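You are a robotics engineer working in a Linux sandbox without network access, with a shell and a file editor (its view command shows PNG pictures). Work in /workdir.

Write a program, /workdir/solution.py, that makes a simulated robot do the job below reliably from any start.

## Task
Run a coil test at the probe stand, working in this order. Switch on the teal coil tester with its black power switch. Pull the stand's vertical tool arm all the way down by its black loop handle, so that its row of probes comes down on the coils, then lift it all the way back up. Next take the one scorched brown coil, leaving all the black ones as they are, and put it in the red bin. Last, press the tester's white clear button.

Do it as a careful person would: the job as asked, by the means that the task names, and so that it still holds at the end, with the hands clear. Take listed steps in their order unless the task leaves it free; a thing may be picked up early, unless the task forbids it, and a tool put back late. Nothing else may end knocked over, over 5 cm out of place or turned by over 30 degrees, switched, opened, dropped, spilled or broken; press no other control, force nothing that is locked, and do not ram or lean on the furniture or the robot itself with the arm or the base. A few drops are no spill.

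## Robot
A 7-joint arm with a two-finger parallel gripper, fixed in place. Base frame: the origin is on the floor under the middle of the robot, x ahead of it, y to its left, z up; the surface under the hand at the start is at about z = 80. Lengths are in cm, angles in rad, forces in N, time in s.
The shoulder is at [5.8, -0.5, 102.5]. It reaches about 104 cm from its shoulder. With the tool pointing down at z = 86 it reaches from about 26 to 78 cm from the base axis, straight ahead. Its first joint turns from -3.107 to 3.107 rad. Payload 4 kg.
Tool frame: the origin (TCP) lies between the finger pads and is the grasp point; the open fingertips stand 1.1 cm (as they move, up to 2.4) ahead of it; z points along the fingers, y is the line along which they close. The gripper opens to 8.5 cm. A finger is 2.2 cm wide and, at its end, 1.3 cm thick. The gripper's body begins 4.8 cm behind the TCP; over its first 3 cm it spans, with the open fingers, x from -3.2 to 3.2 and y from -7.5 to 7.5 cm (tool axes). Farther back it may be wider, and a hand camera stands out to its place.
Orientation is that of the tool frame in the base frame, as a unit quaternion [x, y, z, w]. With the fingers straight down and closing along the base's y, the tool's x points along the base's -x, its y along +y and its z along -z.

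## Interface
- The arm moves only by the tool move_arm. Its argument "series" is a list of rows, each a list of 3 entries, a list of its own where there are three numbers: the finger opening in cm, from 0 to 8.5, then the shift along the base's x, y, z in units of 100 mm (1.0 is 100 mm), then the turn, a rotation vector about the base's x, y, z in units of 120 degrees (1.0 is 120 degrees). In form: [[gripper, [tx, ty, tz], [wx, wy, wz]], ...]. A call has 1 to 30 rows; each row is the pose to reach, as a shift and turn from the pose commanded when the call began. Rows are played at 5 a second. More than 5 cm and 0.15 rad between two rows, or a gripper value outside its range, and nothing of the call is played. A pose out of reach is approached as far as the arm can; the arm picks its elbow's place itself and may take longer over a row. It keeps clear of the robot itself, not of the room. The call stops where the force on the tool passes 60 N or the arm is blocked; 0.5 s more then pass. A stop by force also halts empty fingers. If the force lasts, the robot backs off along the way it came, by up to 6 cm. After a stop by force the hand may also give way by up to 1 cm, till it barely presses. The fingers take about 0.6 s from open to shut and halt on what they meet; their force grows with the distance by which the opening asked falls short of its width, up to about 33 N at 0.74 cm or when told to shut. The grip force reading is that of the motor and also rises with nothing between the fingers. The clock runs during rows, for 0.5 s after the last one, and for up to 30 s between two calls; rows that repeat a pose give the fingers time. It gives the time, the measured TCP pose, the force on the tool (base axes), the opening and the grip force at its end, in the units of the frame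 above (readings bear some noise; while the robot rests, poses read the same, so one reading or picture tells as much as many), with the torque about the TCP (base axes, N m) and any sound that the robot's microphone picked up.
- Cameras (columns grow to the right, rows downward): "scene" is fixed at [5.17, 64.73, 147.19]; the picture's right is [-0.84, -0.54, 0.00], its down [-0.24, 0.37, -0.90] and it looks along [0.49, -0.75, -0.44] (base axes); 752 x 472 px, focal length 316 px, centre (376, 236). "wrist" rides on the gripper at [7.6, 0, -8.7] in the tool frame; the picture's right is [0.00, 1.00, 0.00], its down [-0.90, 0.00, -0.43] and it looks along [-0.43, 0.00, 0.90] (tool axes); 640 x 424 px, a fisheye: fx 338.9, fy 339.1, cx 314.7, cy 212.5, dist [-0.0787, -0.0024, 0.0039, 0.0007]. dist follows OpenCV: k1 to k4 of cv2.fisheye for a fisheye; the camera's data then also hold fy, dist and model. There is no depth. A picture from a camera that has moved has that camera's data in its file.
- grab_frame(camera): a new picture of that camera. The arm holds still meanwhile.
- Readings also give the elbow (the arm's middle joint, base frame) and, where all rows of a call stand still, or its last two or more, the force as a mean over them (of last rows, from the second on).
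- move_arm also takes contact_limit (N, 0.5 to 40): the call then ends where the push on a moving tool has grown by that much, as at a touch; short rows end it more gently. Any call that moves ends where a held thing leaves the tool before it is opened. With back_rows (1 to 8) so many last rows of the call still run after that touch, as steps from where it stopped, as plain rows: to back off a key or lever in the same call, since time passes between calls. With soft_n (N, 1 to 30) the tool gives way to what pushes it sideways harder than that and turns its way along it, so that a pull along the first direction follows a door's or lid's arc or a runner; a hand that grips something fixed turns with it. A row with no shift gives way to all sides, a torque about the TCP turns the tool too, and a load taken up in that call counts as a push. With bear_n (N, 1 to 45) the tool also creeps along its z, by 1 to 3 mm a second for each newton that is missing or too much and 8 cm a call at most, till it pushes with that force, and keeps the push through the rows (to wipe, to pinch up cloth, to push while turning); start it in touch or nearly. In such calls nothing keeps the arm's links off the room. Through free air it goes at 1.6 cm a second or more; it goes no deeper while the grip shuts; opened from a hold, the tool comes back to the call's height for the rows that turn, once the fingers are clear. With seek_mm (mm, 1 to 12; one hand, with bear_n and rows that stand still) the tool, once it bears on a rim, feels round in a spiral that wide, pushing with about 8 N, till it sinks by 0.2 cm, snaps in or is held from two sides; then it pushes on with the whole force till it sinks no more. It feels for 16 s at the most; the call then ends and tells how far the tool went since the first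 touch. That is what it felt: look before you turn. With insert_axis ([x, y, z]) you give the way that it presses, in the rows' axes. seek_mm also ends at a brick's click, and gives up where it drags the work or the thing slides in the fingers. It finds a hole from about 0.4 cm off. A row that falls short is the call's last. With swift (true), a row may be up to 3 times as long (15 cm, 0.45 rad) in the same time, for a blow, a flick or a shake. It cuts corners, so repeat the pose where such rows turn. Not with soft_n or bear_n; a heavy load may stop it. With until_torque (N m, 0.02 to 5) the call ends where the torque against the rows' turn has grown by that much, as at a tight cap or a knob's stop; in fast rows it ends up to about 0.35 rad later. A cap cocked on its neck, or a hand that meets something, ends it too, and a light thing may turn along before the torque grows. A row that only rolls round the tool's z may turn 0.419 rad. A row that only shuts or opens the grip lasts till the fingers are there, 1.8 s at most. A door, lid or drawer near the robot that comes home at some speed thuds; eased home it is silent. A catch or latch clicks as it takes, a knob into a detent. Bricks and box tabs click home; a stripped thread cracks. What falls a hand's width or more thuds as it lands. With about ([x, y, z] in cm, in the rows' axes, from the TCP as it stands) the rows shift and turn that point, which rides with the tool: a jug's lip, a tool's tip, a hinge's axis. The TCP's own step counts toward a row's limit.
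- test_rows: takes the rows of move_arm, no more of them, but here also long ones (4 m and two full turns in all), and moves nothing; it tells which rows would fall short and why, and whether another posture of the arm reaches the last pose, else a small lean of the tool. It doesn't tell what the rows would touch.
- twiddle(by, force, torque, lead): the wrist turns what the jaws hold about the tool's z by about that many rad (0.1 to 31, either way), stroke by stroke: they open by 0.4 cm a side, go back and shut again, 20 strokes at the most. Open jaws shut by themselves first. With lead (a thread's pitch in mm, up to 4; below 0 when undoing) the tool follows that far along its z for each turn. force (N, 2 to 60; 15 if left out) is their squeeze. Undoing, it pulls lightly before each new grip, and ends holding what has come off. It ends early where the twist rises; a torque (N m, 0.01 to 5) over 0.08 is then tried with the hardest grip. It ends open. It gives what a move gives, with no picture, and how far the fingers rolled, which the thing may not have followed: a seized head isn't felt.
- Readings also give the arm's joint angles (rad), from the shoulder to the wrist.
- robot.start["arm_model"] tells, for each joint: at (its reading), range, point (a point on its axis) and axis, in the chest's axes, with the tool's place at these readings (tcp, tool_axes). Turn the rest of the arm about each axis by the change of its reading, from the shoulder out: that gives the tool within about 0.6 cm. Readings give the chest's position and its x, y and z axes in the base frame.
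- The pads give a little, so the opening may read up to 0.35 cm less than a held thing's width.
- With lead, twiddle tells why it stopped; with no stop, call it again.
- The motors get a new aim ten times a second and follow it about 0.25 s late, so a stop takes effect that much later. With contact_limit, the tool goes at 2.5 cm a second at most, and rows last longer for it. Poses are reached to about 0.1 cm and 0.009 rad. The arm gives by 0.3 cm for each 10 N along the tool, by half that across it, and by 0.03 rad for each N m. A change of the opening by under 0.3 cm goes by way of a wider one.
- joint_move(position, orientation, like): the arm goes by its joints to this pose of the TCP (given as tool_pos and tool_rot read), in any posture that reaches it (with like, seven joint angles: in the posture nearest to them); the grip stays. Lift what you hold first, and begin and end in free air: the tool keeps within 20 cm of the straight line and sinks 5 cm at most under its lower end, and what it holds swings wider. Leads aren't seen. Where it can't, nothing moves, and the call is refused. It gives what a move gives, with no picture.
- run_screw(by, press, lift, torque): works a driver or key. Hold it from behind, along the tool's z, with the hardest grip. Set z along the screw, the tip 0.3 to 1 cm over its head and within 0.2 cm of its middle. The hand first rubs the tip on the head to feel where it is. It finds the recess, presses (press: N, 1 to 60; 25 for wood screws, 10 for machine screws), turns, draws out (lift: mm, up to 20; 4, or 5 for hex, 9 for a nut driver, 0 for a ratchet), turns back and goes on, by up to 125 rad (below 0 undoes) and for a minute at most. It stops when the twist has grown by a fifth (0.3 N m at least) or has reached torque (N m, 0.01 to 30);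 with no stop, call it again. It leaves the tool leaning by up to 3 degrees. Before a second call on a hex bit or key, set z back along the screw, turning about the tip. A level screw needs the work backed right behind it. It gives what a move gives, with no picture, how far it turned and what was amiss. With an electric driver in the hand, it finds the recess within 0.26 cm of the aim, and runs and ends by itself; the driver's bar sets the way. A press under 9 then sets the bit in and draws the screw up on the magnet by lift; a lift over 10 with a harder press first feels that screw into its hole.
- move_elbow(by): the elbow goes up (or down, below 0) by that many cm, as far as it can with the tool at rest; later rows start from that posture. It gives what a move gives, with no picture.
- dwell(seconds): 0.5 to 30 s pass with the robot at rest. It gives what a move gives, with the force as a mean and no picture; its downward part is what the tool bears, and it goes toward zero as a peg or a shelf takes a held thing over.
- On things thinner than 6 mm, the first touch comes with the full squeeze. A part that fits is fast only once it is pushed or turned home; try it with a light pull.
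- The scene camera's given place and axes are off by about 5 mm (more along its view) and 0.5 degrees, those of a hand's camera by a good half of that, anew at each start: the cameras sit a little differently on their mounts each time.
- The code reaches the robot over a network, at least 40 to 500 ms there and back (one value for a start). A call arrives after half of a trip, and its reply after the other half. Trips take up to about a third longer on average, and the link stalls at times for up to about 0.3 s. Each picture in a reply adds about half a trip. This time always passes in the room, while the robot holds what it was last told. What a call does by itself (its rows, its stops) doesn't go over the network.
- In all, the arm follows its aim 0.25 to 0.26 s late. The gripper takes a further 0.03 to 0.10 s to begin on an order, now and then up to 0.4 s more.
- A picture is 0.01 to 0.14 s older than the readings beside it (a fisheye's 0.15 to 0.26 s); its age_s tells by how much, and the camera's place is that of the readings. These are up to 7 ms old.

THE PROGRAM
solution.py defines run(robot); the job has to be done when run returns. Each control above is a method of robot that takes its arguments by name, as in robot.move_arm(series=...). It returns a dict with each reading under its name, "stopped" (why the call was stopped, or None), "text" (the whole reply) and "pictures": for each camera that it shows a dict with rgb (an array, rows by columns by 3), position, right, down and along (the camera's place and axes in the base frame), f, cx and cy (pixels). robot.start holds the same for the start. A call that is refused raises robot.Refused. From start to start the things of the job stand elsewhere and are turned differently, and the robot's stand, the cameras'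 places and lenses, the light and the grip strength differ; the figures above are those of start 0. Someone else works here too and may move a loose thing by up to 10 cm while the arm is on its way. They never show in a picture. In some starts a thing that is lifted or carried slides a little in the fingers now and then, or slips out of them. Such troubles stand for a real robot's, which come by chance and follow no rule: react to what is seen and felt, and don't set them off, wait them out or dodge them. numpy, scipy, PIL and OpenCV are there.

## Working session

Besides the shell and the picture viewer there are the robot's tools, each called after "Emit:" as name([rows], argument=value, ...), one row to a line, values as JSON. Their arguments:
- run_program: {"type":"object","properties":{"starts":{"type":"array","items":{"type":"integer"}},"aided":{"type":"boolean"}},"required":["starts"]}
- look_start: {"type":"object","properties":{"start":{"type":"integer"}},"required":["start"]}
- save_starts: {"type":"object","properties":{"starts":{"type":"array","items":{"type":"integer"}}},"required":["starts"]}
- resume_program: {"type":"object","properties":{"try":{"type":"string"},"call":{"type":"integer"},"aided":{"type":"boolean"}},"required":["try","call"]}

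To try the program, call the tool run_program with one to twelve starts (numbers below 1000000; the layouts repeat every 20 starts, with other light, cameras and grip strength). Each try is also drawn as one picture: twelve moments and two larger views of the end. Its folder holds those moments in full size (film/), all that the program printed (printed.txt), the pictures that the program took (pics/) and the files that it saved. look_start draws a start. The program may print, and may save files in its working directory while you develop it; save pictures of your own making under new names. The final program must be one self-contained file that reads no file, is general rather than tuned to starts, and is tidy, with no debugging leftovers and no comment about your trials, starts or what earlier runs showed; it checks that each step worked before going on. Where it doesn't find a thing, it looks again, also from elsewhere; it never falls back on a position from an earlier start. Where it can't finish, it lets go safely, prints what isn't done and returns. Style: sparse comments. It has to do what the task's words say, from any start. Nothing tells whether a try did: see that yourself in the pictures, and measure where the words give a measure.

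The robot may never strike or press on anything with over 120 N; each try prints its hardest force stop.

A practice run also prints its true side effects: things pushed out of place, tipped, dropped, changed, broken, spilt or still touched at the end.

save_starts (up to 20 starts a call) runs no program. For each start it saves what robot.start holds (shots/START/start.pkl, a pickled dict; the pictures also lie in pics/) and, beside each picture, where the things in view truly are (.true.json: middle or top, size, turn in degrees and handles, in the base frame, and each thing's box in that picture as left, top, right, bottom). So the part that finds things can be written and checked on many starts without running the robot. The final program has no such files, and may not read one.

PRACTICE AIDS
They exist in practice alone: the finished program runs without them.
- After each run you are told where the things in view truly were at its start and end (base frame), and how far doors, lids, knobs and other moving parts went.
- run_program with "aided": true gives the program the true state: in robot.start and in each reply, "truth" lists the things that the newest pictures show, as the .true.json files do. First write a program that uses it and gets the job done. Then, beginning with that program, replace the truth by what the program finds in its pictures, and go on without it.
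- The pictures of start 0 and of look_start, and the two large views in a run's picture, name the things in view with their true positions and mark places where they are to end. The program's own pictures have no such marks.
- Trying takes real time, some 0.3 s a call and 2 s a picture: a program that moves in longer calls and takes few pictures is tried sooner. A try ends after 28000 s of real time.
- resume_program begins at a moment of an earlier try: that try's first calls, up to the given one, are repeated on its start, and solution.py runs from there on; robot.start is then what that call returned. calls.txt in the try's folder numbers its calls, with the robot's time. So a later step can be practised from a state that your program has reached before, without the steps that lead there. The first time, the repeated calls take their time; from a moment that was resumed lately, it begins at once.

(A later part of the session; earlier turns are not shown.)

```bash
cd /workdir && wc -l dev/main.py && sed -n 1,330p dev/main.py
```

```text
1041 dev/main.py
"""Coil test: tester on, probe arm down and up, scorched coil into the red bin, clear button.

Lengths are in cm and angles in degrees. Frames of things have x pointing away from
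the operator, y to the left and z up.
"""
from contextlib import suppress
from itertools import chain, product

import cv2
import numpy as np
from scipy.optimize import least_squares, minimize
from scipy.spatial.transform import Rotation as Rot

BENCH_Z = 80.0
UP = np.array([0.0, 0.0, 1.0])
DOWNWARD = np.diag([-1.0, 1.0, -1.0])
TIP = 2.4  # shut fingertips ahead of the TCP
FREE_AIR = (42.0, 47.0)  # out from the shoulder and up from the bench
PLAIN_POSTURE = (10, 0, 58, 0, 98)  # joints two to six with the hand there

# The tester, measured from the point of its top panel midway between the two controls.
PANEL_HEIGHT = 6.5
KNOB = np.array([0.0, 4.5, 3.3])
BUTTON = np.array([0.0, -4.5, 1.1])
DISPLAY = np.array([5.3, 0.0, 2.9])
LABELS = np.array([(-3.0, 4.5, 1.2, 5.0), (-2.6, -4.5, 1.2, 4.4), (0.0, 1.7, 1.15, 1.4), (2.8, 4.5, 1.15, 1.4)])

# The probe stand: where to begin looking for it beside the tester, and its handle.
STAND_FROM_TESTER = np.array([0.0, -30.0, -PANEL_HEIGHT])
HANDLE_HEIGHT = 36.0
HANDLE_RADIUS, HANDLE_HALF_WIDTH, HANDLE_BEND = 0.8, 5.5, 1.3
STROKE = 11.4

# Trays and stand, measured from the bench under the handle; boxes are pairs of corners.
TRAY_FRONT, TRAY_HEIGHT = -5.0, 12.0
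STAND_BOXES = [((TRAY_FRONT, -52, 0), (25, 15.5, TRAY_HEIGHT)), ((7.5, -52, 0), (25, 14, 17.6)),
               ((-0.8, -6.3, 35.2), (10, 6.3, 36.8)), ((5.5, -16, 26.5), (25, 16, 90))]
TESTER_BOXES = [((-7, -9, -7), (10, 9, 3.3)), ((5, -9, 0), (10, 9, 5.5))]
BIN_RIM, BIN_FOOT, BIN_HEIGHT = (7.0, 5.0), (6.6, 4.6), 5.0
BIN_BOXES = [((x, -5, 0), (x, 5, 5)) for x in (-7, 7)] + [((-7, y, 0), (7, y, 5)) for y in (-5, 5)]

# A coil lying flat, measured from its ring with x towards its foot; y is to one side or the other.
LYING_HEIGHT = 0.9
FOOT, FOOT_HALF_SIZE = np.array([4.55, 2.0, 0.0]), np.array([0.6, 2.25, 0.0])
# Where it can be gripped: place, the axis along the pads, width.
LYING_HOLDS = [((0, 0, 0), 0, 0.8), ((4.55, 2.0, 0), 0, 4.5), ((3.1, 2.25, 0), 1, 4.15)]

# The hand as spheres in the tool frame: x, y, z, radius. The first four part with the fingers.
HAND = np.array([(0, side * y, z, r) for y, z, r in ((1.4, 0.9, 0.9), (2.4, -2, 1.5), (4.6, -6.5, 2.2)) for side in (1, -1)]
                + [(7.8, 0, -10, 2.8), (0, 0, -8, 3.8), (0, 0, -13, 4.4), (0, 0, -19, 5), (0, 0, -25, 5), (0, 0, -31, 6.5)])


class NotDone(Exception):
    """A step could not be finished."""


class Slipped(Exception):
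    """What the fingers held has left them."""


# ---------------------------------------------------------------- geometry

def unit(v):
    return v / (np.linalg.norm(v, axis=-1, keepdims=True) + 1e-12)


def wrap(angle):
    return (angle + 180) % 360 - 180


def bearing(v):
    return float(np.degrees(np.arctan2(v[1], v[0])))


def heading(angle):
    return np.array([np.cos(np.radians(angle)), np.sin(np.radians(angle)), 0.0])


def rot_z(angle):
    return Rot.from_euler("z", angle, degrees=True).as_matrix()


def grid(half_x, half_y, step):
    xs, ys = (step * np.arange(-round(h / step), round(h / step) + 1) for h in (half_x, half_y))
    return np.stack(np.meshgrid(xs, ys, [0.0], indexing="ij"), -1)[:, :, 0]


def attitude(lean, towards, spin):
    """Tool attitude: spun about the vertical from fingers-down, then leant towards a bearing."""
    return np.append(lean * heading(towards)[:2], spin)


def tool_axes(att):
    return Rot.from_rotvec([att[1], -att[0], 0], degrees=True).as_matrix() @ rot_z(att[2]) @ DOWNWARD


def attitude_of(axes, near_spin):
    att = attitude(np.degrees(np.arccos(np.clip(-axes[2, 2], -1, 1))), bearing(axes[:, 2]), 0.0)
    x = tool_axes(att).T @ axes[:, 0]
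    att[2] = near_spin + wrap(-bearing(x) - near_spin)
    return att


def tip_length(opening):
    """How far the fingertips stand ahead of the TCP; they draw back as they open."""
    return TIP - 1.3 * (opening / 8.5) ** 2.8


class Frame:
    def __init__(self, origin, yaw):
        self.origin, self.yaw, self.axes = np.array(origin, float), float(yaw), rot_z(yaw)

    def out(self, local):
        return self.origin + np.asarray(local, float) @ self.axes.T

    def into(self, point):
        return (np.asarray(point, float) - self.origin) @ self.axes


class View:
    """A picture with its camera; mount is a shift and turn of the camera in its own axes."""

    def __init__(self, picture, mount=np.zeros(6)):
        self.rgb = np.asarray(picture["rgb"])[..., :3].astype(np.float32)
        self.focal = np.array([picture["f"], picture.get("fy", picture["f"])], float)
        self.centre = np.array([picture["cx"], picture["cy"]], float)
        self.dist = picture["dist"] if picture.get("model") == "fisheye" else None
        self.given_position = np.array(picture["position"], float)
        self.given_axes = np.array([picture[k] for k in ("right", "down", "along")], float)
        self.set_mount(mount)

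    def set_mount(self, mount):
        self.position = self.given_position + mount[:3] @ self.given_axes
        self.axes = Rot.from_rotvec(mount[3:], degrees=True).as_matrix() @ self.given_axes

    def bend(self, angle):
        return 1 + sum(k * angle ** (2 * i + 2) for i, k in enumerate(self.dist))

    def project(self, points):
        q = (np.asarray(points, float) - self.position) @ self.axes.T
        r = np.hypot(q[..., 0], q[..., 1]) + 1e-9
        angle = np.minimum(np.arctan2(r, q[..., 2]), 1.5)
        reach = np.tan(angle) if self.dist is None else angle * self.bend(angle)
        return self.centre + self.focal * q[..., :2] * (reach / r)[..., None]

    def rays(self, pixels):
        xy = (np.asarray(pixels, float) - self.centre) / self.focal
        r = np.linalg.norm(xy, axis=-1) + 1e-9
        angle = np.arctan(r)
        if self.dist is not None:
            for _ in range(12):
                angle = r / self.bend(angle)
        return np.concatenate([xy * (np.sin(angle) / r)[..., None], np.cos(angle)[..., None]], -1) @ self.axes

    def on_level(self, pixels, z):
        d = self.rays(pixels)
        return self.position + d * ((z - self.position[2]) / np.minimum(d[..., 2], -1e-3))[..., None]

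    def sample(self, points, image=None):
        """The picture (or a map made from it) at a two-dimensional array of points."""
        uv = self.project(points).astype(np.float32)
        return cv2.remap(self.rgb if image is None else image, uv[..., 0], uv[..., 1], cv2.INTER_LINEAR)

    def shade(self, blur=0.7):
        return cv2.GaussianBlur(np.log(self.rgb.mean(-1) + 10), (0, 0), blur)

    def hues(self):
        """Log ratios of red to green and of green to blue, and red itself."""
        red, green, blue = np.moveaxis(cv2.GaussianBlur(self.rgb, (0, 0), 0.8) + 3, -1, 0)
        return np.log(red / green), np.log(green / blue), red


# ---------------------------------------------------------------- seeing the tester

def panel_pattern(points):
    x, y = points[..., 0], points[..., 1]
    shade = np.zeros(x.shape, np.float32)
    for cx, cy, sx, sy in LABELS:
        shade[(abs(x - cx) < sx / 2) & (abs(y - cy) < sy / 2)] = 0.7
    shade[np.hypot(x - BUTTON[0], y - BUTTON[1]) < 1.4] = 1.0
    shade[np.hypot(x - KNOB[0], y - KNOB[1]) < 1.6] = -0.8
    return shade


def match_panel(view, places, yaws, span, step):
    """Best correlation with the tester's top panel within span of the places: (score, frame)."""
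    planes = np.concatenate([grid(9 + span, 9 + span, step) + p for p in places])
    shade = cv2.GaussianBlur(view.sample(planes, view.shade()), (0, 0), 0.7) - 4
    patch = grid(9, 9, step)
    half = len(patch) // 2
    best = (0.0, None)
    for yaw in yaws:
        local = patch @ rot_z(yaw)
        inside = ((abs(local[..., 0]) < 4.4) & (abs(local[..., 1]) < 8.0)).astype(np.float32)
        pattern = cv2.GaussianBlur(panel_pattern(local), (0, 0), 1.0)
        pattern = (pattern - pattern[inside > 0].mean()) * inside
        fit, total, squares = (cv2.matchTemplate(a, b, cv2.TM_CCORR)
                               for a, b in ((shade, pattern), (shade, inside), (shade ** 2, inside)))
        spread = np.maximum(squares - total ** 2 / inside.sum(), 0.005 * inside.sum())
        score = fit / np.sqrt(spread) / np.linalg.norm(pattern)
        i, j = np.unravel_index(score.argmax(), score.shape)
        if score[i, j] > best[0]:
            best = (float(score[i, j]), Frame(planes[i + half, j + half], yaw))
    return best


def find_tester(view):
    plane = grid(115, 115, 1.0) + (BENCH_Z + PANEL_HEIGHT) * UP
    red, green, blue = np.moveaxis(view.sample(plane) + 4, -1, 0)
    teal = np.clip(np.log(np.minimum(green, blue) / red), 0, 0.6) * (blue < 1.35 * green) * (green > 25)
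    share = cv2.blur(teal, (11, 11))
    places = []
    for _ in range(5):
        i, j = np.unravel_index(share.argmax(), share.shape)
        places.append(plane[i, j])
        cv2.circle(share, (int(j), int(i)), 14, 0, -1)
    return match_panel(view, places, range(-180, 180, 5), 14, 0.4)


def read_labels(view, frame):
    """Pixels of the middles of those labels that are wholly in sight, by label number."""
    plane = grid(6.5, 10, 0.05)
    red = cv2.GaussianBlur(view.sample(frame.out(plane))[..., 0], (0, 0), 1.0)
    found = {}
    for n, (cx, cy, sx, sy) in enumerate(LABELS):
        edge = np.maximum(abs(plane[..., 0] - cx) - sx / 2, abs(plane[..., 1] - cy) - sy / 2)
        paper, paint = np.percentile(red[edge < 0], 80), np.median(red[(edge > 0.2) & (edge < 0.5)])
        count, ids = cv2.connectedComponents(((red > 0.6 * paint + 0.4 * paper) & (edge < 0.7)).astype(np.uint8))
        own = [k for k in range(1, count) if (edge[ids == k] < 0.1).mean() > 0.5]
        spots = plane[np.isin(ids, own)][:, :2].astype(np.float32)
        if paper < 1.3 * paint or len(spots) < 50:
            continue
        m = cv2.moments(cv2.convexHull(spots))
        if abs(np.ptp(spots, axis=0) - (sx, sy)).max() < 0.35 and m["m00"] > 0.8 * sx * sy:
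            found[n] = view.project(frame.out([m["m10"] / m["m00"], m["m01"] / m["m00"], 0]))
    return found


def fit_tester(sightings, frame):
    """Tester frame and hand camera mount from labels in several views, and the misfit in pixels."""
    def misfit(x):
        guess = Frame(frame.origin + x[6:9], frame.yaw + x[9])
        errors = []
        for view, labels in sightings:
            view.set_mount(x[:6])
            errors += [view.project(guess.out([*LABELS[n, :2], 0])) - pixel for n, pixel in labels.items()]
        return np.concatenate([np.ravel(errors) / 0.3, x[:3] / 0.25, x[3:6] / 0.4, x[6:] / 10])

    fit = least_squares(misfit, np.zeros(10), loss="soft_l1")
    error = 0.3 * np.median(abs(misfit(fit.x)[:-10]))
    return Frame(frame.origin + fit.x[6:9], frame.yaw + fit.x[9]), fit.x[:6], error


def knob_turn(view, tester):
    """How far the power switch's white pointer stands clockwise from off, or None."""
    turns = np.arange(-20, 112, 2.0)
    along = np.array([heading(-t) for t in turns])[:, None]
    line = KNOB + along * np.linspace(0.7, 1.4, 8)[:, None]
    side = 0.33 * np.cross(UP, along)
    shade = view.shade()
    mark, left, right = (view.sample(tester.out(line + s * side), shade).mean(1) for s in (0, 1, -1))
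    contrast = mark - np.maximum(left, right)
    return float(turns[contrast.argmax()]) if contrast.max() > 0.2 else None


def display_face(view, tester):
    face = grid(1.5, 6.3, 0.1)[..., ::-1] + DISPLAY
    return view.sample(tester.out(face))[..., 1]


def display_lit(face):
    return np.percentile(face, 92) > 110 and np.percentile(face, 25) < 70


def display_changed(before, after):
    first, second = (cv2.GaussianBlur(f / (np.percentile(f, 95) + 1), (0, 0), 1.0) for f in (before, after))
    return display_lit(after) and cv2.blur(abs(first - second), (9, 13)).max() > 0.12


# ---------------------------------------------------------------- seeing the handle

def handle_outline(view, frame):
    """The loop handle's outline in a view: points in the tube's middle and the ways out from them."""
    straight = HANDLE_HALF_WIDTH - HANDLE_BEND
    half = [(0, y, 0) for y in np.arange(0.2, straight, 0.4)]
    half += [(HANDLE_BEND * (1 - np.cos(a)), straight + HANDLE_BEND * np.sin(a), 0) for a in np.linspace(0, np.pi / 2, 6)]
    half += [(x, HANDLE_HALF_WIDTH, 0) for x in np.arange(HANDLE_BEND + 0.4, 6.5, 0.4)]
    local = np.vstack([half, np.array(half) * [1, -1, 1]])
    offsets = frame.out(local) - view.position
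    sight = unit(offsets)
    first = unit(np.cross(sight, UP))
    turns = np.linspace(0, 2 * np.pi, 24, endpoint=False)[:, None, None]
    outward = np.cos(turns) * first + np.sin(turns) * np.cross(sight, first)
    rim = unit(offsets + HANDLE_RADIUS * outward)
    gaps = np.linalg.norm(np.cross(rim[:, :, None], offsets), axis=-1).min(-1)
    turn, point = np.nonzero((gaps > 0.985 * HANDLE_RADIUS) & (local[:, 0] < 4.5))
    keep = np.argsort(point, kind="stable")[np.linspace(0, len(point) - 1, 70).astype(int)]
    return local[point[keep]], outward[turn[keep], point[keep]]


def not_black(view, blur):
    """A map that is low on black things, and high on light and on teal ones."""
    red, green, _ = np.moveaxis(cv2.GaussianBlur(view.rgb, (0, 0), blur) + 10, -1, 0)
    teal = np.log(green / red)
    return np.log(np.maximum(red, green)) + 2 * np.clip(teal - np.median(teal[green > 25]), 0, 0.3)


def find_handle(views, guess, span):
    """The handle's frame within span (x, y, z) of a guess, and its worst contrast in the views."""
    def contrast(origins, yaw):
        scores = []
        for view, image, (points, outward) in zip(views, images, outlines):
            line = origins[:, None] + points @ rot_z(yaw).T
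            inside, outside = (view.sample(line + (HANDLE_RADIUS + d) * outward, image) for d in (-margin, margin))
            scores.append(np.tanh((outside - inside) / 0.5).mean(1))
        return np.array(scores)

    offsets = np.stack(np.meshgrid(*(np.arange(-s, s + 0.1, 0.5) for s in span)), -1).reshape(-1, 3)
    origins = guess.out(offsets)
    margin, images, outlines = 0.45, [not_black(v, 1.5) for v in views], [handle_outline(v, guess) for v in views]
    scores = np.concatenate([contrast(origins[k:k + 8000], guess.yaw).sum(0) for k in range(0, len(origins), 8000)])
    x = np.append(origins[scores.argmax()], guess.yaw)
    for margin, blur in ((0.35, 2.0), (0.2, 1.2)):
        images, outlines = [not_black(v, blur) for v in views], [handle_outline(v, Frame(x[:3], x[3])) for v in views]
        simplex = x + np.vstack([np.zeros(4), np.diag([0.4, 0.3, 0.3, 1.5])])
        x = minimize(lambda p: 0.01 * (p[3] - guess.yaw) ** 2 - contrast(p[None, :3], p[3]).sum(), x,
                     method="Nelder-Mead", options={"initial_simplex": simplex, "xatol": 0.01, "fatol": 1e-4}).x
    return Frame(x[:3], x[3]), float(contrast(x[None, :3], x[3]).min())
```

```bash
cd /workdir && sed -n 330,700p dev/main.py
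```

```text
# ---------------------------------------------------------------- seeing the coil and the bin

class Blob:
    """A brown patch: the ray through its middle, its size as angles and the way it would lie."""

    def __init__(self, view, pixels):
        self.view = view
        hull = cv2.convexHull(pixels.astype(np.float32))
        m = cv2.moments(hull)
        self.pixel = np.array([m["m10"], m["m01"]]) / m["m00"]
        self.ray = view.rays(self.pixel)
        rays = view.rays(pixels)
        directions = np.linalg.svd(rays - rays.mean(0), full_matrices=False)[2]
        self.level_direction = unit(np.cross(np.cross(self.ray, directions[0]), UP))
        self.length, self.width = np.ptp(rays @ directions[:2].T, axis=0) + 1 / view.focal[0]

    def fits(self, point):
        """Whether the coil's ring would look like this at that point."""
        distance = (point - self.view.position) @ self.ray
        return 1.2 < self.length * distance < 3.9 and 0.35 < self.width * distance < 2.4


def brown_blobs(view):
    warm, yellow, red = view.hues()
    mask = (warm > 0.22) & (warm < 0.95) & (yellow > 0.18) & (yellow > 0.5 * warm) & (red > 25)
    mask = cv2.morphologyEx(mask.astype(np.uint8), cv2.MORPH_OPEN, np.ones((3, 3), np.uint8))
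    count, ids, stats, _ = cv2.connectedComponentsWithStats(mask)
    return [Blob(view, np.argwhere(ids == k)[:, ::-1]) for k in range(1, count)
            if 15 <= stats[k, cv2.CC_STAT_AREA] <= 4000 and np.median(warm[ids == k]) > 0.3]


class Ring:
    """The scorched coil's winding, where the rays of its blobs in several views cross."""

    def __init__(self, blobs):
        self.blobs = blobs
        normals = [np.eye(3) - np.outer(b.ray, b.ray) for b in blobs]
        weights = np.ones(len(blobs))
        for _ in range(2):
            self.point = np.linalg.solve(sum(w * n for w, n in zip(weights, normals)) + 1e-9 * np.eye(3),
                                         sum(w * n @ b.view.position for w, n, b in zip(weights, normals, blobs)))
            offsets = [self.point - b.view.position for b in blobs]
            weights = [400 / (offset @ offset + 1) for offset in offsets]
        self.miss = max(np.linalg.norm(n @ offset) for n, offset in zip(normals, offsets))
        self.direction = np.linalg.svd([b.level_direction for b in blobs])[2][0]
        self.width = max(b.width * np.linalg.norm(offset) for b, offset in zip(blobs, offsets))

    def seen_again(self, view):
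        """The ring with one more view taken in, or None if it isn't there."""
        rings = [Ring(self.blobs + [b]) for b in brown_blobs(view) if b.fits(self.point)]
        return min((r for r in rings if r.miss < 0.7 and np.linalg.norm(r.point - self.point) < 2),
                   key=lambda r: r.miss, default=None)


def find_rings(first, second):
    """Places where two views agree on a brown ring."""
    others = brown_blobs(second)
    rings = [Ring([a, b]) for a in brown_blobs(first) for b in others]
    return [r for r in rings if r.miss < 0.4 and all(b.fits(r.point) for b in r.blobs)]


class Hold:
    """A place to grip a coil that was made out as a whole, so that a closer look has nothing to add."""

    def __init__(self, point, direction, width):
        self.point, self.direction, self.width = point, direction, width

    def seen_again(self, _view):
        return self


def match_lying_coil(views, ring_point):
    """Best match of the dark foot and its three posts beside a ring on the bench: (score, holds)."""
    def contrast(images, higher, lower, scale):
        return np.mean([np.tanh((view.sample(ring.out(feet + higher), image)
                                 - view.sample(ring.out(feet + lower), image)) / scale).mean(1)
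                        for view, image in zip(views, images)], 0)

    shades = [view.shade() for view in views]
    ridges = [cv2.GaussianBlur(abs(s - cv2.GaussianBlur(s, (0, 0), 2.0)), (0, 0), 1.0) for s in shades]
    outward = np.repeat([(1, 0, 0), (-1, 0, 0), (0, 1, 0), (0, -1, 0)], 2, 0)
    edge = (outward + np.tile([[0.45], [-0.45]], (4, 1)) * abs(outward)[:, [1, 0, 2]]) * FOOT_HALF_SIZE
    posts = np.array(list(product((-1.7, -2.2, -2.7), (-2, 0, 2), [0])))
    shifts = grid(0.6, 0.6, 0.15).reshape(-1, 1, 3)
    best = (0.0, [])
    for yaw, side in product(range(0, 360, 3), (1, -1)):
        ring, mirror = Frame(ring_point, yaw), np.array([1, side, 1])
        feet = FOOT * mirror + shifts - LYING_HEIGHT / 2 * UP
        scores = (contrast(shades, edge + 0.4 * outward, edge - 0.25 * outward, 0.2)
                  + contrast(ridges, posts, posts + [0, side, 0], 0.02)) / 2 - 0.03 * np.linalg.norm(shifts[:, 0], axis=1)
        if scores.max() > best[0]:
            best = (scores.max(), [Hold(ring.out(place * mirror + shifts[scores.argmax(), 0]), ring.axes[:, axis], width)
                                   for place, axis, width in LYING_HOLDS])
    return best


def find_holds(views, spot):
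    """The holds on a coil lying flat near a spot of the bench; its ring need show in one view only."""
    places = [(b, view.on_level(b.pixel, spot[2] + LYING_HEIGHT)) for view in views for b in brown_blobs(view)]
    matches = [match_lying_coil(views, p) for b, p in places if b.fits(p) and np.linalg.norm(p - spot) < 15]
    return max([(0.72, [])] + matches, key=lambda match: match[0])[1]


def bin_pattern(view, frame, step):
    """The bin's silhouette on the level of its rim, with a negative band around it."""
    rays = frame.out([(sx * x, sy * y, z) for (x, y), z in ((BIN_RIM, BIN_HEIGHT), (BIN_FOOT, 0.0))
                      for sx, sy in product((1, -1), repeat=2)]) - view.position
    corners = view.position + rays * rays[0, 2] / rays[:, 2:] - frame.origin
    half = round(22 / step)
    hull = cv2.convexHull(np.round(16 * (corners[:, 1::-1] / step + half)).astype(np.int32))
    inside = cv2.fillConvexPoly(np.zeros((2 * half + 1,) * 2, np.float32), hull, 1.0, shift=4)
    band = cv2.dilate(inside, cv2.getStructuringElement(cv2.MORPH_ELLIPSE, (2 * round(1.5 / step) + 1,) * 2))
    return (2 * inside - band) / inside.sum()


def find_bin(view, bench_z, near=None):
    """Best match of the bin's silhouette with what is red, anywhere or near a place: (score, frame)."""
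    def match(place, yaws, span, step):
        plane = grid(22 + span, 22 + span, step) + place
        seen, half = view.sample(plane + BIN_HEIGHT * UP, redness), round(22 / step)
        scores = np.array([cv2.matchTemplate(seen, bin_pattern(view, Frame(place, yaw), step), cv2.TM_CCORR)
                           for yaw in yaws])
        n, i, j = np.unravel_index(scores.argmax(), scores.shape)
        return float(scores.max()), Frame(plane[i + half, j + half], yaws[n])

    warm, yellow, red = view.hues()
    redness = np.where((warm > 0.35) & (yellow < 0.55 * warm) & (red > 30), 1, -0.3 * (red > 12)).astype(np.float32)
    plane = grid(105, 105, 1.0) + bench_z * UP if near is None else grid(14, 14, 1.0) + near
    share = cv2.blur(np.maximum(view.sample(plane + BIN_HEIGHT * UP, redness), 0), (11, 11))
    found = [(0.0, None)]
    while share.max() > 0.2 and len(found) < 7:
        i, j = np.unravel_index(share.argmax(), share.shape)
        cv2.circle(share, (int(j), int(i)), 14, 0, -1)
        _, frame = match(plane[i, j], np.arange(0, 180, 10), 10, 0.5)
        found.append(match(frame.origin, frame.yaw + np.arange(-10, 11, 2), 2, 0.2))
    return max(found, key=lambda f: f[0])


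def bin_holds_coil(view, frame):
    """Whether the coil's grey foot and posts show against the red within the bin's rim."""
    opening = frame.out(grid(BIN_RIM[0] - 1, BIN_RIM[1] - 1, 0.1) + BIN_HEIGHT * UP)
    return (view.sample(opening, view.hues()[0]) < 0.25).mean() > 0.01


# ---------------------------------------------------------------- the arm

class Arm:
    """Moves to absolute poses, keeping count of the pose last commanded."""

    def __init__(self, robot):
        self.robot = robot
        start = robot.start
        joints = np.array(start["arm_model"]["point"], float)
        self.shoulder = joints[1] + start["chest position"]
        self.stretch = np.linalg.norm(joints[3] - joints[1]) + np.linalg.norm(joints[5] - joints[3])
        self.hand_length = np.linalg.norm(start["arm_model"]["tcp"] - joints[5])
        self.grip, self.carrying = 8.5, False
        self.start_from(start)
        camera = start["pictures"]["wrist"]
        self.camera_place = (np.array(camera["position"]) - self.at) @ self.axes
        self.camera_along = np.array(camera["along"]) @ self.axes
        self.mount = np.zeros(6)

    def read(self, reply):
        self.at = np.array(reply["tool_pos"], float)
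        self.axes = Rot.from_quat(reply["tool_rot"]).as_matrix()
        self.force = np.array(reply.get("mean force", reply["contact_force"]), float)
        self.width = reply["grip_width"]

    def start_from(self, reply):
        self.read(reply)
        self.pos = self.at.copy()
        self.att = attitude_of(self.axes, self.azimuth(self.at) + 180 + np.degrees(reply["joint angles"][6]))

    def azimuth(self, point):
        return bearing(point - self.shoulder)

    def reach_left(self, pos, axes):
        """How far the wrist is from being stretched out or folded up."""
        distance = np.linalg.norm(pos - self.hand_length * axes[:, 2] - self.shoulder)
        return min(distance - 25, self.stretch - distance)

    def reaches(self, pos, att):
        return self.reach_left(pos, tool_axes(att)) > 2

    def upright(self, pos, spin, least=0):
        """The attitude with the least outward lean in which the arm reaches pos with ease."""
        options = [attitude(lean, self.azimuth(pos), spin) for lean in range(least, 56)]
        return next((att for att in options if self.reaches(pos, att)), options[0])

    def move(self, pos=None, att=None, grip=None, step=4.0, turn=7.5, hold=0, **limits):
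        """A straight move; returns why it stopped early, or None."""
        goal = np.concatenate([self.pos if pos is None else pos, self.att if att is None else att])
        here = np.concatenate([self.pos, self.att])
        self.grip = self.grip if grip is None else float(np.clip(grip, 0, 8.5))
        change = goal - here
        angle = np.linalg.norm(change[3:5]) + abs(change[5])
        count = max(1, int(np.ceil(max(np.linalg.norm(change[:3]) / step, angle / turn))))
        way = [here + change * k / count for k in range(1, count + 1)] + [goal] * hold
        size = int(np.clip(150 * count / (angle + 1), 1, 30))
        for k in range(0, len(way), size):
            axes = tool_axes(self.att)
            rows = [[self.grip, ((pose[:3] - self.pos) / 10).tolist(),
                     (Rot.from_matrix(tool_axes(pose[3:]) @ axes.T).as_rotvec(degrees=True) / 120).tolist()]
                    for pose in way[k:k + size]]
            reply = self.robot.move_arm(series=rows, **limits)
            self.read(reply)
            self.pos, self.att = np.split(way[k:k + size][-1].copy(), 2)
            if reply["stopped"]:
                self.take_as_commanded()
            if self.carrying and self.width < 0.25:
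                self.carrying = False
                raise Slipped()
            if reply["stopped"]:
                return reply["stopped"]
        return None

    def take_as_commanded(self):
        self.pos, self.att = self.at.copy(), attitude_of(self.axes, self.att[2])

    def off_by(self, pos, att):
        return np.linalg.norm(self.at - pos), np.degrees(Rot.from_matrix(tool_axes(att) @ self.axes.T).magnitude())

    def travel(self, pos=None, att=None, **options):
        """A move through free air that has to arrive."""
        pos = self.pos if pos is None else pos
        att = self.att if att is None else att
        for _ in range(3):
            why = self.move(pos, att, **options)
            shift, turn = self.off_by(pos, att)
            if shift < 0.5 and turn < 1.5:
                return
            if why and np.linalg.norm(self.force) > 12:
                break
            self.move(hold=1)
            self.take_as_commanded()
        if shift > 2 or turn > 6:
            raise NotDone(f"the arm did not get to {np.round(pos, 1)} ({why})")

    def swing(self, pos, att):
        """A move by the joints, for free air only, into a posture far from their limits."""
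        azimuth = self.azimuth(pos)
        like = np.radians([azimuth, *PLAIN_POSTURE, att[2] - azimuth - 180])
        with suppress(self.robot.Refused):
            self.start_from(self.robot.joint_move(position=pos.tolist(), like=like.tolist(),
                                                  orientation=Rot.from_matrix(tool_axes(att)).as_quat().tolist()))
        self.travel(pos, att)

    def set_grip(self, grip):
        self.move(grip=grip, hold=3)

    def look(self, camera="wrist"):
        reply = self.robot.grab_frame(camera=camera)
        return View(reply["pictures"][camera], self.mount if camera == "wrist" else np.zeros(6))

    def look_from(self, pos, att=None, grip=None):
        self.travel(pos, att, grip=grip, hold=2)
        return self.look()

    def facing(self, target, axes, distance, rise=0.0):
        """Where the TCP must be for the hand camera to face a target; rise keeps it above the fingers."""
        return target - axes @ (self.camera_place + distance * unit(self.camera_along + [0, 0, rise]))


# ---------------------------------------------------------------- the job

class Job:
    def __init__(self, robot):
        self.arm = Arm(robot)
        self.first_views = [View(robot.start["pictures"][name]) for name in ("wrist", "scene")]
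        self.tester = self.stand = self.bin = None
        self.bench_z = BENCH_Z

    def high_pose(self, azimuth):
        pos = np.append(self.arm.shoulder[:2], BENCH_Z + FREE_AIR[1]) + FREE_AIR[0] * heading(azimuth)
        return pos, attitude(15, azimuth, azimuth + 25)

    def go_high(self, azimuth):
        """Rise into the free air and swing round to a bearing there, which also untwists the arm."""
        arm = self.arm
        here = arm.azimuth(arm.pos)
        if arm.pos[2] < BENCH_Z + FREE_AIR[1] - 3:
            self.route(*self.high_pose(here))
        for on_the_way in np.linspace(here, azimuth, 2 + int(abs(azimuth - here) / 60))[1:]:
            arm.swing(*self.high_pose(on_the_way))

    def survey(self):
        """Views of the bench from high up, the nearest bearings first."""
        for azimuth in sorted(range(-105, 36, 35), key=lambda a: abs(a - self.arm.azimuth(self.arm.pos))):
            with suppress(NotDone):
                self.go_high(azimuth)
            yield self.arm.look()

    # ---- power switch

    def tester_guesses(self):
        """Clear sightings at once, doubtful ones only after the whole bench has been looked at."""
        doubtful = []
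        for view in chain(self.first_views, self.survey()):
            score, frame = find_tester(view)
            if score > 0.74:
                yield frame
            elif score > 0.6:
                doubtful.append((score, frame))
        yield from (frame for _, frame in sorted(doubtful, key=lambda d: -d[0]))

    def measure_tester(self, frame):
        """Look at the tester from several sides, which also shows how the hand camera sits."""
        arm = self.arm
        azimuth = arm.azimuth(frame.origin)
        self.go_high(azimuth)
        sightings = []
        for lean, spin, distance in ((30, 20, 27), (8, 25, 21), (15, 100, 21), (25, 180, 18)):
            att = attitude(lean, azimuth, azimuth + spin)
            while lean < 40 and not arm.reaches(arm.facing(frame.origin, tool_axes(att), distance), att):
                lean += 2
                att = attitude(lean, azimuth, azimuth + spin)
            view = arm.look_from(arm.facing(frame.origin, tool_axes(att), distance), att)
            score, seen = match_panel(view, [frame.origin], frame.yaw + np.arange(-6, 7, 1.5), 4, 0.2)
            if score < 0.45 and not sightings:
                return False
            frame = seen if score > 0.55 else frame
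            sightings.append((view, read_labels(view, frame)))
        if sum(len(labels) >= 2 for _, labels in sightings) < 3:
            return False
        self.tester, arm.mount, error = fit_tester(sightings, frame)
        self.bench_z = self.tester.origin[2] - PANEL_HEIGHT
        self.stand = self.stand or Frame(self.tester.out(STAND_FROM_TESTER), self.tester.yaw)
        return error < 1.0

    def view_tester(self):
        target = self.tester.out(DISPLAY)
        azimuth = self.arm.azimuth(target)
        att = attitude(25, azimuth, azimuth + 25)
        self.go(self.arm.facing(target, tool_axes(att), 30), att, grip=8.5, hold=2)
        return self.arm.look()

    def read_display(self):
        return display_face(self.view_tester(), self.tester)

    def switch_on(self):
        if not any(self.measure_tester(frame) for frame in self.tester_guesses()):
            raise NotDone("the tester was not found")
        arm, tester = self.arm, self.tester
        top = tester.out(KNOB)
        # A slight lean keeps the finger links off the display housing.
        off = arm.upright(top + (TIP + 1.5) * UP, tester.yaw + 180, least=6)
        along = tool_axes(off)[:, 2]
        hold = top - 0.85 * UP - (TIP - 0.85) * along
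        for _ in range(3):
            turned = knob_turn(arm.look_from(hold - 5 * along, off, grip=3.0), tester)
            if turned is None:
                continue
            turned = 0 if abs(turned) < 12 else turned
            arm.travel(att=off - [0, 0, turned], grip=2.4)
            if not arm.move(hold, step=1.0, contact_limit=8):
                arm.set_grip(0)
                if 0.5 < arm.width < 1.6:
                    arm.move(att=off - [0, 0, 93], turn=4, hold=1, until_torque=0.6)
                arm.set_grip(arm.width + 0.7)
            arm.move(hold - 4 * along, step=1.5)
            turned = knob_turn(arm.look(), tester)
            arm.travel(hold - 5 * along + 3 * UP - 6 * tester.axes[:, 0], attitude(20, arm.azimuth(top), arm.att[2]))
            if display_lit(self.read_display()) and (turned is None or turned > 75):
                return
        raise NotDone("the tester's display did not light up")

    # ---- probe arm

    def locate_handle(self, guess, span):
```

```bash
cd /workdir && sed -n 700,1100p dev/main.py
```

```text
    def locate_handle(self, guess, span):
        arm = self.arm
        for aside in (0, -7, 7):
            front = Frame(guess.out([0, aside, 0]), guess.yaw)
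            spin = max(guess.yaw, arm.azimuth(guess.origin) + 10)
            views = [arm.look_from(front.out([-16, 2, 2]), attitude(58, guess.yaw, spin), grip=8.5),
                     arm.look_from(front.out([-14, 0, 5]), attitude(60, guess.yaw, guess.yaw + 90))]
            frame, contrast = find_handle(views, front, span)
            if contrast > 0.45:
                return frame, views
        raise NotDone("the probe arm's handle was not found")

    def holds_handle(self):
        return 1.2 < self.arm.width < 2.4

    def slide(self, direction, push, distance):
        """Take the handle up (+1) or down (-1), easing into its end stop; True if it is there."""
        arm = self.arm
        begin = arm.at[2]
        if distance > 2.5:
            arm.move(arm.pos + direction * (distance - 1.5) * UP, step=0.5, contact_limit=30)
        while self.holds_handle() and abs(arm.at[2] - begin) < distance + 4:
            before = arm.at[2]
            arm.move(arm.pos + direction * 0.5 * UP, step=0.17, hold=2, contact_limit=30)
            resistance = -direction * arm.force[2]
            if resistance > push and abs(arm.at[2] - before) < 0.15 or resistance > 2 * push:
                return self.holds_handle()
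        return False

    def work_probe_arm(self):
        arm = self.arm
        handle, views = self.locate_handle(Frame(self.stand.out(HANDLE_HEIGHT * UP), self.stand.yaw), (6, 6, 5))
        self.stand = Frame(np.append(handle.origin[:2], self.bench_z), handle.yaw)
        top, was_down = handle.origin[2], False
        for _ in range(3):
            att = attitude(60, handle.yaw, handle.yaw + 90)
            along = tool_axes(att)[:, 2]
            close = arm.look_from(handle.origin - 7 * along, att, grip=4.5)
            handle, _ = find_handle(views + [close], handle, (0.5, 0.5, 0.5))
            if not arm.move(handle.origin, step=1.0, contact_limit=8):
                arm.set_grip(0)
            if not was_down and self.holds_handle():
                was_down = self.slide(-1, 16, arm.at[2] - (top - STROKE)) and top - arm.at[2] > STROKE - 1
            if self.holds_handle():
                self.slide(1, 8, top - arm.at[2])
            level = arm.at[2]
            arm.move(np.append(arm.pos[:2], level), step=0.4, hold=1)
            arm.set_grip(4.5)
            arm.move(arm.pos - 9 * along, step=2.0)
            handle, views = self.locate_handle(Frame(np.append(handle.origin[:2], level), handle.yaw), (2, 2, 5))
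            if was_down and handle.origin[2] > top - 0.4:
                return
        raise NotDone("the probe arm is not back up" if was_down else "the probe arm did not go all the way down")

    # ---- moving among the things on the bench

    def clearance(self, pos, axes, width=1.0):
        """The room around the hand when it is open for a thing of that width."""
        centres = pos + HAND[:, :3] @ axes.T
        centres[:4] += np.outer(np.sign(HAND[:4, 1]), axes[:, 1]) * width / 2
        gaps = [centres[:, 2] - self.bench_z]
        for frame, boxes in ((self.stand, STAND_BOXES), (self.tester, TESTER_BOXES), (self.bin, BIN_BOXES)):
            if frame is not None:
                local = frame.into(centres)
                gaps += [np.linalg.norm(local - np.clip(local, *box), axis=1) for box in boxes]
        return (np.min(gaps, 0) - HAND[:, 3]).min()

    def choose(self, spot, places, cost=None, room=1.5, width=1.0):
        """The most upright attitude of low cost in which the hand has reach and room at its places: (cost, attitude)."""
        azimuth = self.arm.azimuth(spot)
        best = (np.inf, None)
        for lean, aside, spin in product(range(0, 56, 5), (0, -15, 20, 40, 60), range(20, 201, 10)):
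            att = attitude(lean, azimuth + aside, azimuth + spin)
            total = 0.5 * lean + 0.02 * abs(aside) + 0.05 * spin
            if total < best[0]:
                axes = tool_axes(att)
                total += cost(axes) if cost else 0
            if total < best[0]:
                total += 40 * max(max(room - self.clearance(p, axes, width), 4 - self.arm.reach_left(p, axes), 0)
                                  for p in places(axes))
            if total < best[0]:
                best = (total, att)
        return best

    def in_front(self, point):
        """The nearest place before the stand where the hand is free to turn."""
        x, y, z = self.stand.into(point)
        return self.stand.out([min(x, -15), y, max(z, 22)])

    def route(self, pos, att, **options):
        """Travel straight where there is room, else by way of the free space before the stand."""
        arm = self.arm
        way = np.linspace([*arm.pos, *arm.att], [*pos, *att], 15)
        room = [self.clearance(pose[:3], tool_axes(pose[3:])) for pose in way]
        if min(room) < min(4, room[0], room[-1]) - 0.2:
            arm.travel(self.in_front(arm.pos))
            arm.travel(self.in_front(pos), att)
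        arm.travel(pos, att, **options)

    def go(self, pos, att, **options):
        """Take the route to a pose; an arm that can't follow it is untwisted and tries again."""
        try:
            self.route(pos, att, **options)
        except NotDone:
            self.go_high(self.arm.azimuth(pos))
            self.route(pos, att, **options)

    def look_down_at(self, spot, shifts=(0,)):
        def places(axes):
            return [self.arm.facing(spot, axes, 31, rise=1) + shift * axes[:, 1] for shift in shifts]

        _, att = self.choose(spot, places, room=3)
        views = []
        for pos in places(tool_axes(att)):
            self.go(pos, att, hold=2)
            views.append(self.arm.look())
        return views

    # ---- coil

    def locate_bin(self, views):
        found = (find_bin(view, self.bench_z) for view in chain(views, self.survey()))
        self.bin = next((frame for score, frame in found if score > 0.7), self.bin)
        if self.bin is None:
            raise NotDone("the red bin was not found")

    def bin_stayed(self, view):
        """Whether the bin shows where it was; its place is brought up to date."""
        score, frame = find_bin(view, self.bench_z, near=self.bin.origin)
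        if score < 0.4:
            return False
        before, self.bin = self.bin, frame
        return np.linalg.norm(frame.origin - before.origin) < 1.5

    def view_bin(self):
        for n in range(6):
            view, = self.look_down_at(self.bin.origin)
            if self.bin_stayed(view):
                return view
            if n % 2:
                self.locate_bin([self.arm.look("scene")])
        raise NotDone("the red bin was lost from sight")

    def look_over_tray(self, y):
        att = attitude(50, self.stand.yaw, self.stand.yaw)
        views = []
        for shift in (4.5, -4.5):
            self.go(self.stand.out([-7, np.clip(y, -12, 8) + shift, 27.5]), att, grip=8.5, hold=2)
            views.append(self.arm.look())
        return views

    def hold_in_sight(self, spot, last_place):
        """Look at a spot of the stand's frame from two sides: the best place to grip the coil, or None."""
        if spot[0] > TRAY_FRONT:
            views = self.look_over_tray(spot[1])
        else:
            views = self.look_down_at(self.stand.out([*spot, 0]), (4.5, -4.5))
            holds = find_holds(views, self.stand.out([*spot, 0]))
            if holds:
                return min(holds, key=lambda hold: self.choose_grasp(hold)[0] + 10 * hold.width)
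        rings = [r for r in find_rings(*views)
                 if self.could_rest_at(r.point) and np.linalg.norm((r.point - last_place)[:2]) < 40]
        return max(rings, key=lambda r: sum(b.length * b.width for b in r.blobs), default=None)

    def find_coil(self, last_place):
        """Look for the coil on the tray and on the bench, nearest to where it was last first."""
        x, y, _ = self.stand.into(last_place)
        spots = [(2, -5), (2, 6), (2, -12), (min(x, -11), y), (-14, y - 18), (-14, y + 18), (-28, y)]
        for spot in sorted(spots, key=lambda s: np.hypot(s[0] - x, s[1] - y)):
            hold = self.hold_in_sight(spot, last_place)
            if isinstance(hold, Ring) and np.linalg.norm(self.stand.into(hold.point)[:2] - spot) > 12:
                hold = self.hold_in_sight(self.stand.into(hold.point)[:2], last_place)
            if hold:
                return hold
        raise NotDone("the scorched coil was not found")

    def could_rest_at(self, point):
        x, y, z = self.stand.into(point)
        on_tray = TRAY_FRONT - 2 < x < 22 and abs(y) < 17 and TRAY_HEIGHT - 1 < z < TRAY_HEIGHT + 7
        return on_tray or x < 0 and -3 < z < BIN_HEIGHT + 2

    def deep_in_bin(self, point):
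        return all(abs(self.bin.into(point)) < (*BIN_FOOT, BIN_HEIGHT - 2))

    def in_slot(self, hold):
        x, _, z = self.stand.into(hold.point)
        return x > 4.5 and z > TRAY_HEIGHT + 2.7

    def grasp_point(self, hold, axes):
        along = axes[:, 2]
        if self.in_slot(hold):
            return hold.point + self.stand.axes @ [0.7, 0, 0.25] - TIP * along
        # The fingertips straddle a lying coil with their lowest corners just clear of what it lies on.
        height = self.stand.into(hold.point)[2]
        depth = min(0.85, height - TRAY_HEIGHT * (height > TRAY_HEIGHT - 1) - 0.12)
        corner = 1.1 * abs(axes[2, 0]) + (1.1 + hold.width / 2) * abs(axes[2, 1])
        return hold.point + along * [0.9, 0.9, 0] - tip_length(hold.width) * along + (corner - depth) * UP

    def choose_grasp(self, hold):
        def places(axes):
            return [self.grasp_point(hold, axes) + shift for shift in (0, 3.3 * UP, -8 * axes[:, 2])]

        def misfit(axes):
            return (45 + 20 * hold.width) * abs(axes[:, 1] @ hold.direction) + 120 * abs(axes[2, 1])

        return self.choose(hold.point, places, misfit, room=0.5, width=hold.width)

    def plan_grasp(self, hold):
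        """Attitude, opening, and where in the tool frame an upright coil's middle will be (or None)."""
        if self.in_slot(hold):
            return attitude(50, self.stand.yaw, self.stand.yaw), 2.6, np.array([1.5, 2.0, 4.0])
        _, att = self.choose_grasp(hold)
        return att, 1.9 + hold.width + 1.5 * abs(tool_axes(att)[:, 1] @ hold.direction), None

    def pick(self, hold):
        """Take the coil; returns the point of the tool frame to bring over the bin's middle."""
        arm = self.arm
        att, opening, middle = self.plan_grasp(hold)
        axes = tool_axes(att)
        along = axes[:, 2]
        self.go(self.grasp_point(hold, axes) - 8 * along, att, grip=opening, hold=2)
        hold = hold.seen_again(arm.look())
        if hold is None or arm.move(self.grasp_point(hold, axes) - 3.5 * along, step=0.5, hold=2, contact_limit=4):
            raise Slipped()
        hold = hold.seen_again(arm.look())
        if hold is None:
            raise Slipped()
        # For a wide hold the open fingertips feel for the bench, then make way for their own reach.
        stroke = tip_length(hold.width) - tip_length(opening)
        deeper = stroke + 0.5 if hold.width > 4 else 0
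        if arm.move(self.grasp_point(hold, axes) + deeper * along, step=0.5, hold=1, contact_limit=4) or deeper:
            arm.move(arm.pos - max(stroke, 0.15) * along)
        arm.set_grip(0)
        if not 0.25 < arm.width < max(3.4, hold.width + 0.8):
            arm.set_grip(opening)
            raise Slipped()
        arm.carrying = True
        if hold.point[2] < self.bench_z + BIN_HEIGHT:
            arm.move(arm.pos + 1.5 * unit((hold.point - self.bin.origin) * [1, 1, 0]) + 6 * UP, step=0.7)
        else:
            arm.move(arm.pos + self.stand.axes @ [-0.7, 0, 3.3], step=0.5)
        arm.travel(self.in_front(arm.pos), step=2.5)
        return middle

    def plan_release(self, middle):
        """Attitude and TCP that hold the coil just over the bin's floor."""
        def place(axes):
            return self.bin.origin + 4 * UP - axes @ ([0, 0, TIP - 0.5] if middle is None else middle)

        def crosswise(axes):
            """A coil picked up lying down reaches out from the fingers: it goes in lengthwise."""
            return 90 * abs(axes[:, 1 if self.arm.width < 2.2 else 0] @ self.bin.axes[:, 0])

        _, att = self.choose(self.bin.origin, lambda axes: [place(axes) + z * UP for z in (0, 8)],
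                             crosswise if middle is None else None, room=1.0, width=self.arm.width)
        return att, place(tool_axes(att))

    def put_in_bin(self, middle):
        arm = self.arm
        for _ in range(4):
            self.view_bin()
            att, low = self.plan_release(middle)
            self.go(low + 8 * UP, att, hold=2)
            if not self.bin_stayed(arm.look()):
                continue
            arm.move(low, step=1.0, hold=1, contact_limit=5)
            if self.bin_stayed(arm.look()):
                arm.carrying = False
                arm.set_grip(arm.width + 2)
            arm.travel(low + 8 * UP, step=2.0)
            if not arm.carrying:
                return
        raise NotDone("the red bin did not stay in place")

    def bin_coil(self):
        arm = self.arm
        self.locate_bin(self.first_views)
        place = self.stand.out([7, -4, 0])
        for _ in range(8):
            hold = self.find_coil(place)
            if self.deep_in_bin(hold.point):
                return
            try:
                self.put_in_bin(self.pick(hold))
            except Slipped:
                arm.move(arm.pos - 4 * arm.axes[:, 2], step=1.0)
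            place = arm.pos + 4 * arm.axes[:, 2]
            if bin_holds_coil(self.view_bin(), self.bin):
                return
        raise NotDone("the scorched coil is not in the bin")

    # ---- clear button

    def press_clear(self):
        arm = self.arm
        self.go_high(arm.azimuth(self.tester.origin))
        for force in (6, 8, 10):
            view = self.view_tester()
            score, seen = match_panel(view, [self.tester.origin], self.tester.yaw + np.arange(-20, 21, 2), 12, 0.25)
            if score > 0.65 and np.linalg.norm(seen.origin - self.tester.origin) > 1:
                self.measure_tester(seen)
                view = self.view_tester()
            top = self.tester.out(BUTTON)
            att = arm.upright(top + (TIP + 1.5) * UP, arm.azimuth(top) + 25)
            touch = top - TIP * tool_axes(att)[:, 2]
            arm.travel(touch + 5 * UP, attitude(np.linalg.norm(att[:2]) + 5, arm.azimuth(top), att[2]), grip=0)
            arm.travel(touch + UP, att, step=1.5, hold=1)
            arm.move(touch - 0.5 * UP, step=0.2, hold=2, contact_limit=10)
            while arm.force[2] < force and touch[2] - arm.pos[2] < 1.8:
                arm.move(arm.pos - 0.2 * UP, hold=2)
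            arm.move(touch + 2 * UP, step=1.0)
            if display_changed(display_face(view, self.tester), self.read_display()):
                return
        raise NotDone("the count on the display did not clear")

    def withdraw(self):
        self.route(*self.high_pose(self.arm.azimuth(self.arm.pos)))

    def let_go(self):
        arm = self.arm
        if arm.carrying:
            arm.carrying = False
            arm.travel(self.in_front(arm.pos), attitude(20, arm.azimuth(arm.pos), arm.att[2]))
            arm.move(np.append(arm.pos[:2], self.bench_z + 3), step=1.0, contact_limit=4)
        arm.set_grip(max(arm.grip, arm.width + 1.5))
        arm.move(arm.pos - 8 * arm.axes[:, 2], step=1.0, contact_limit=15)


def run(robot):
    job = Job(robot)
    steps = [("switch on the tester", job.switch_on), ("pull the probe arm down and lift it", job.work_probe_arm),
             ("put the scorched coil in the bin", job.bin_coil), ("press the clear button", job.press_clear),
             ("withdraw the hand", job.withdraw)]
    for n, (_, step) in enumerate(steps):
        try:
            step()
        except (NotDone, robot.Refused) as trouble:
            print(f"Stopped: {trouble}. Not done: {'; '.join(name for name, _ in steps[n:])}.")
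            with suppress(NotDone, robot.Refused):
                job.let_go()
            return
    print("The coil test is done.")
```

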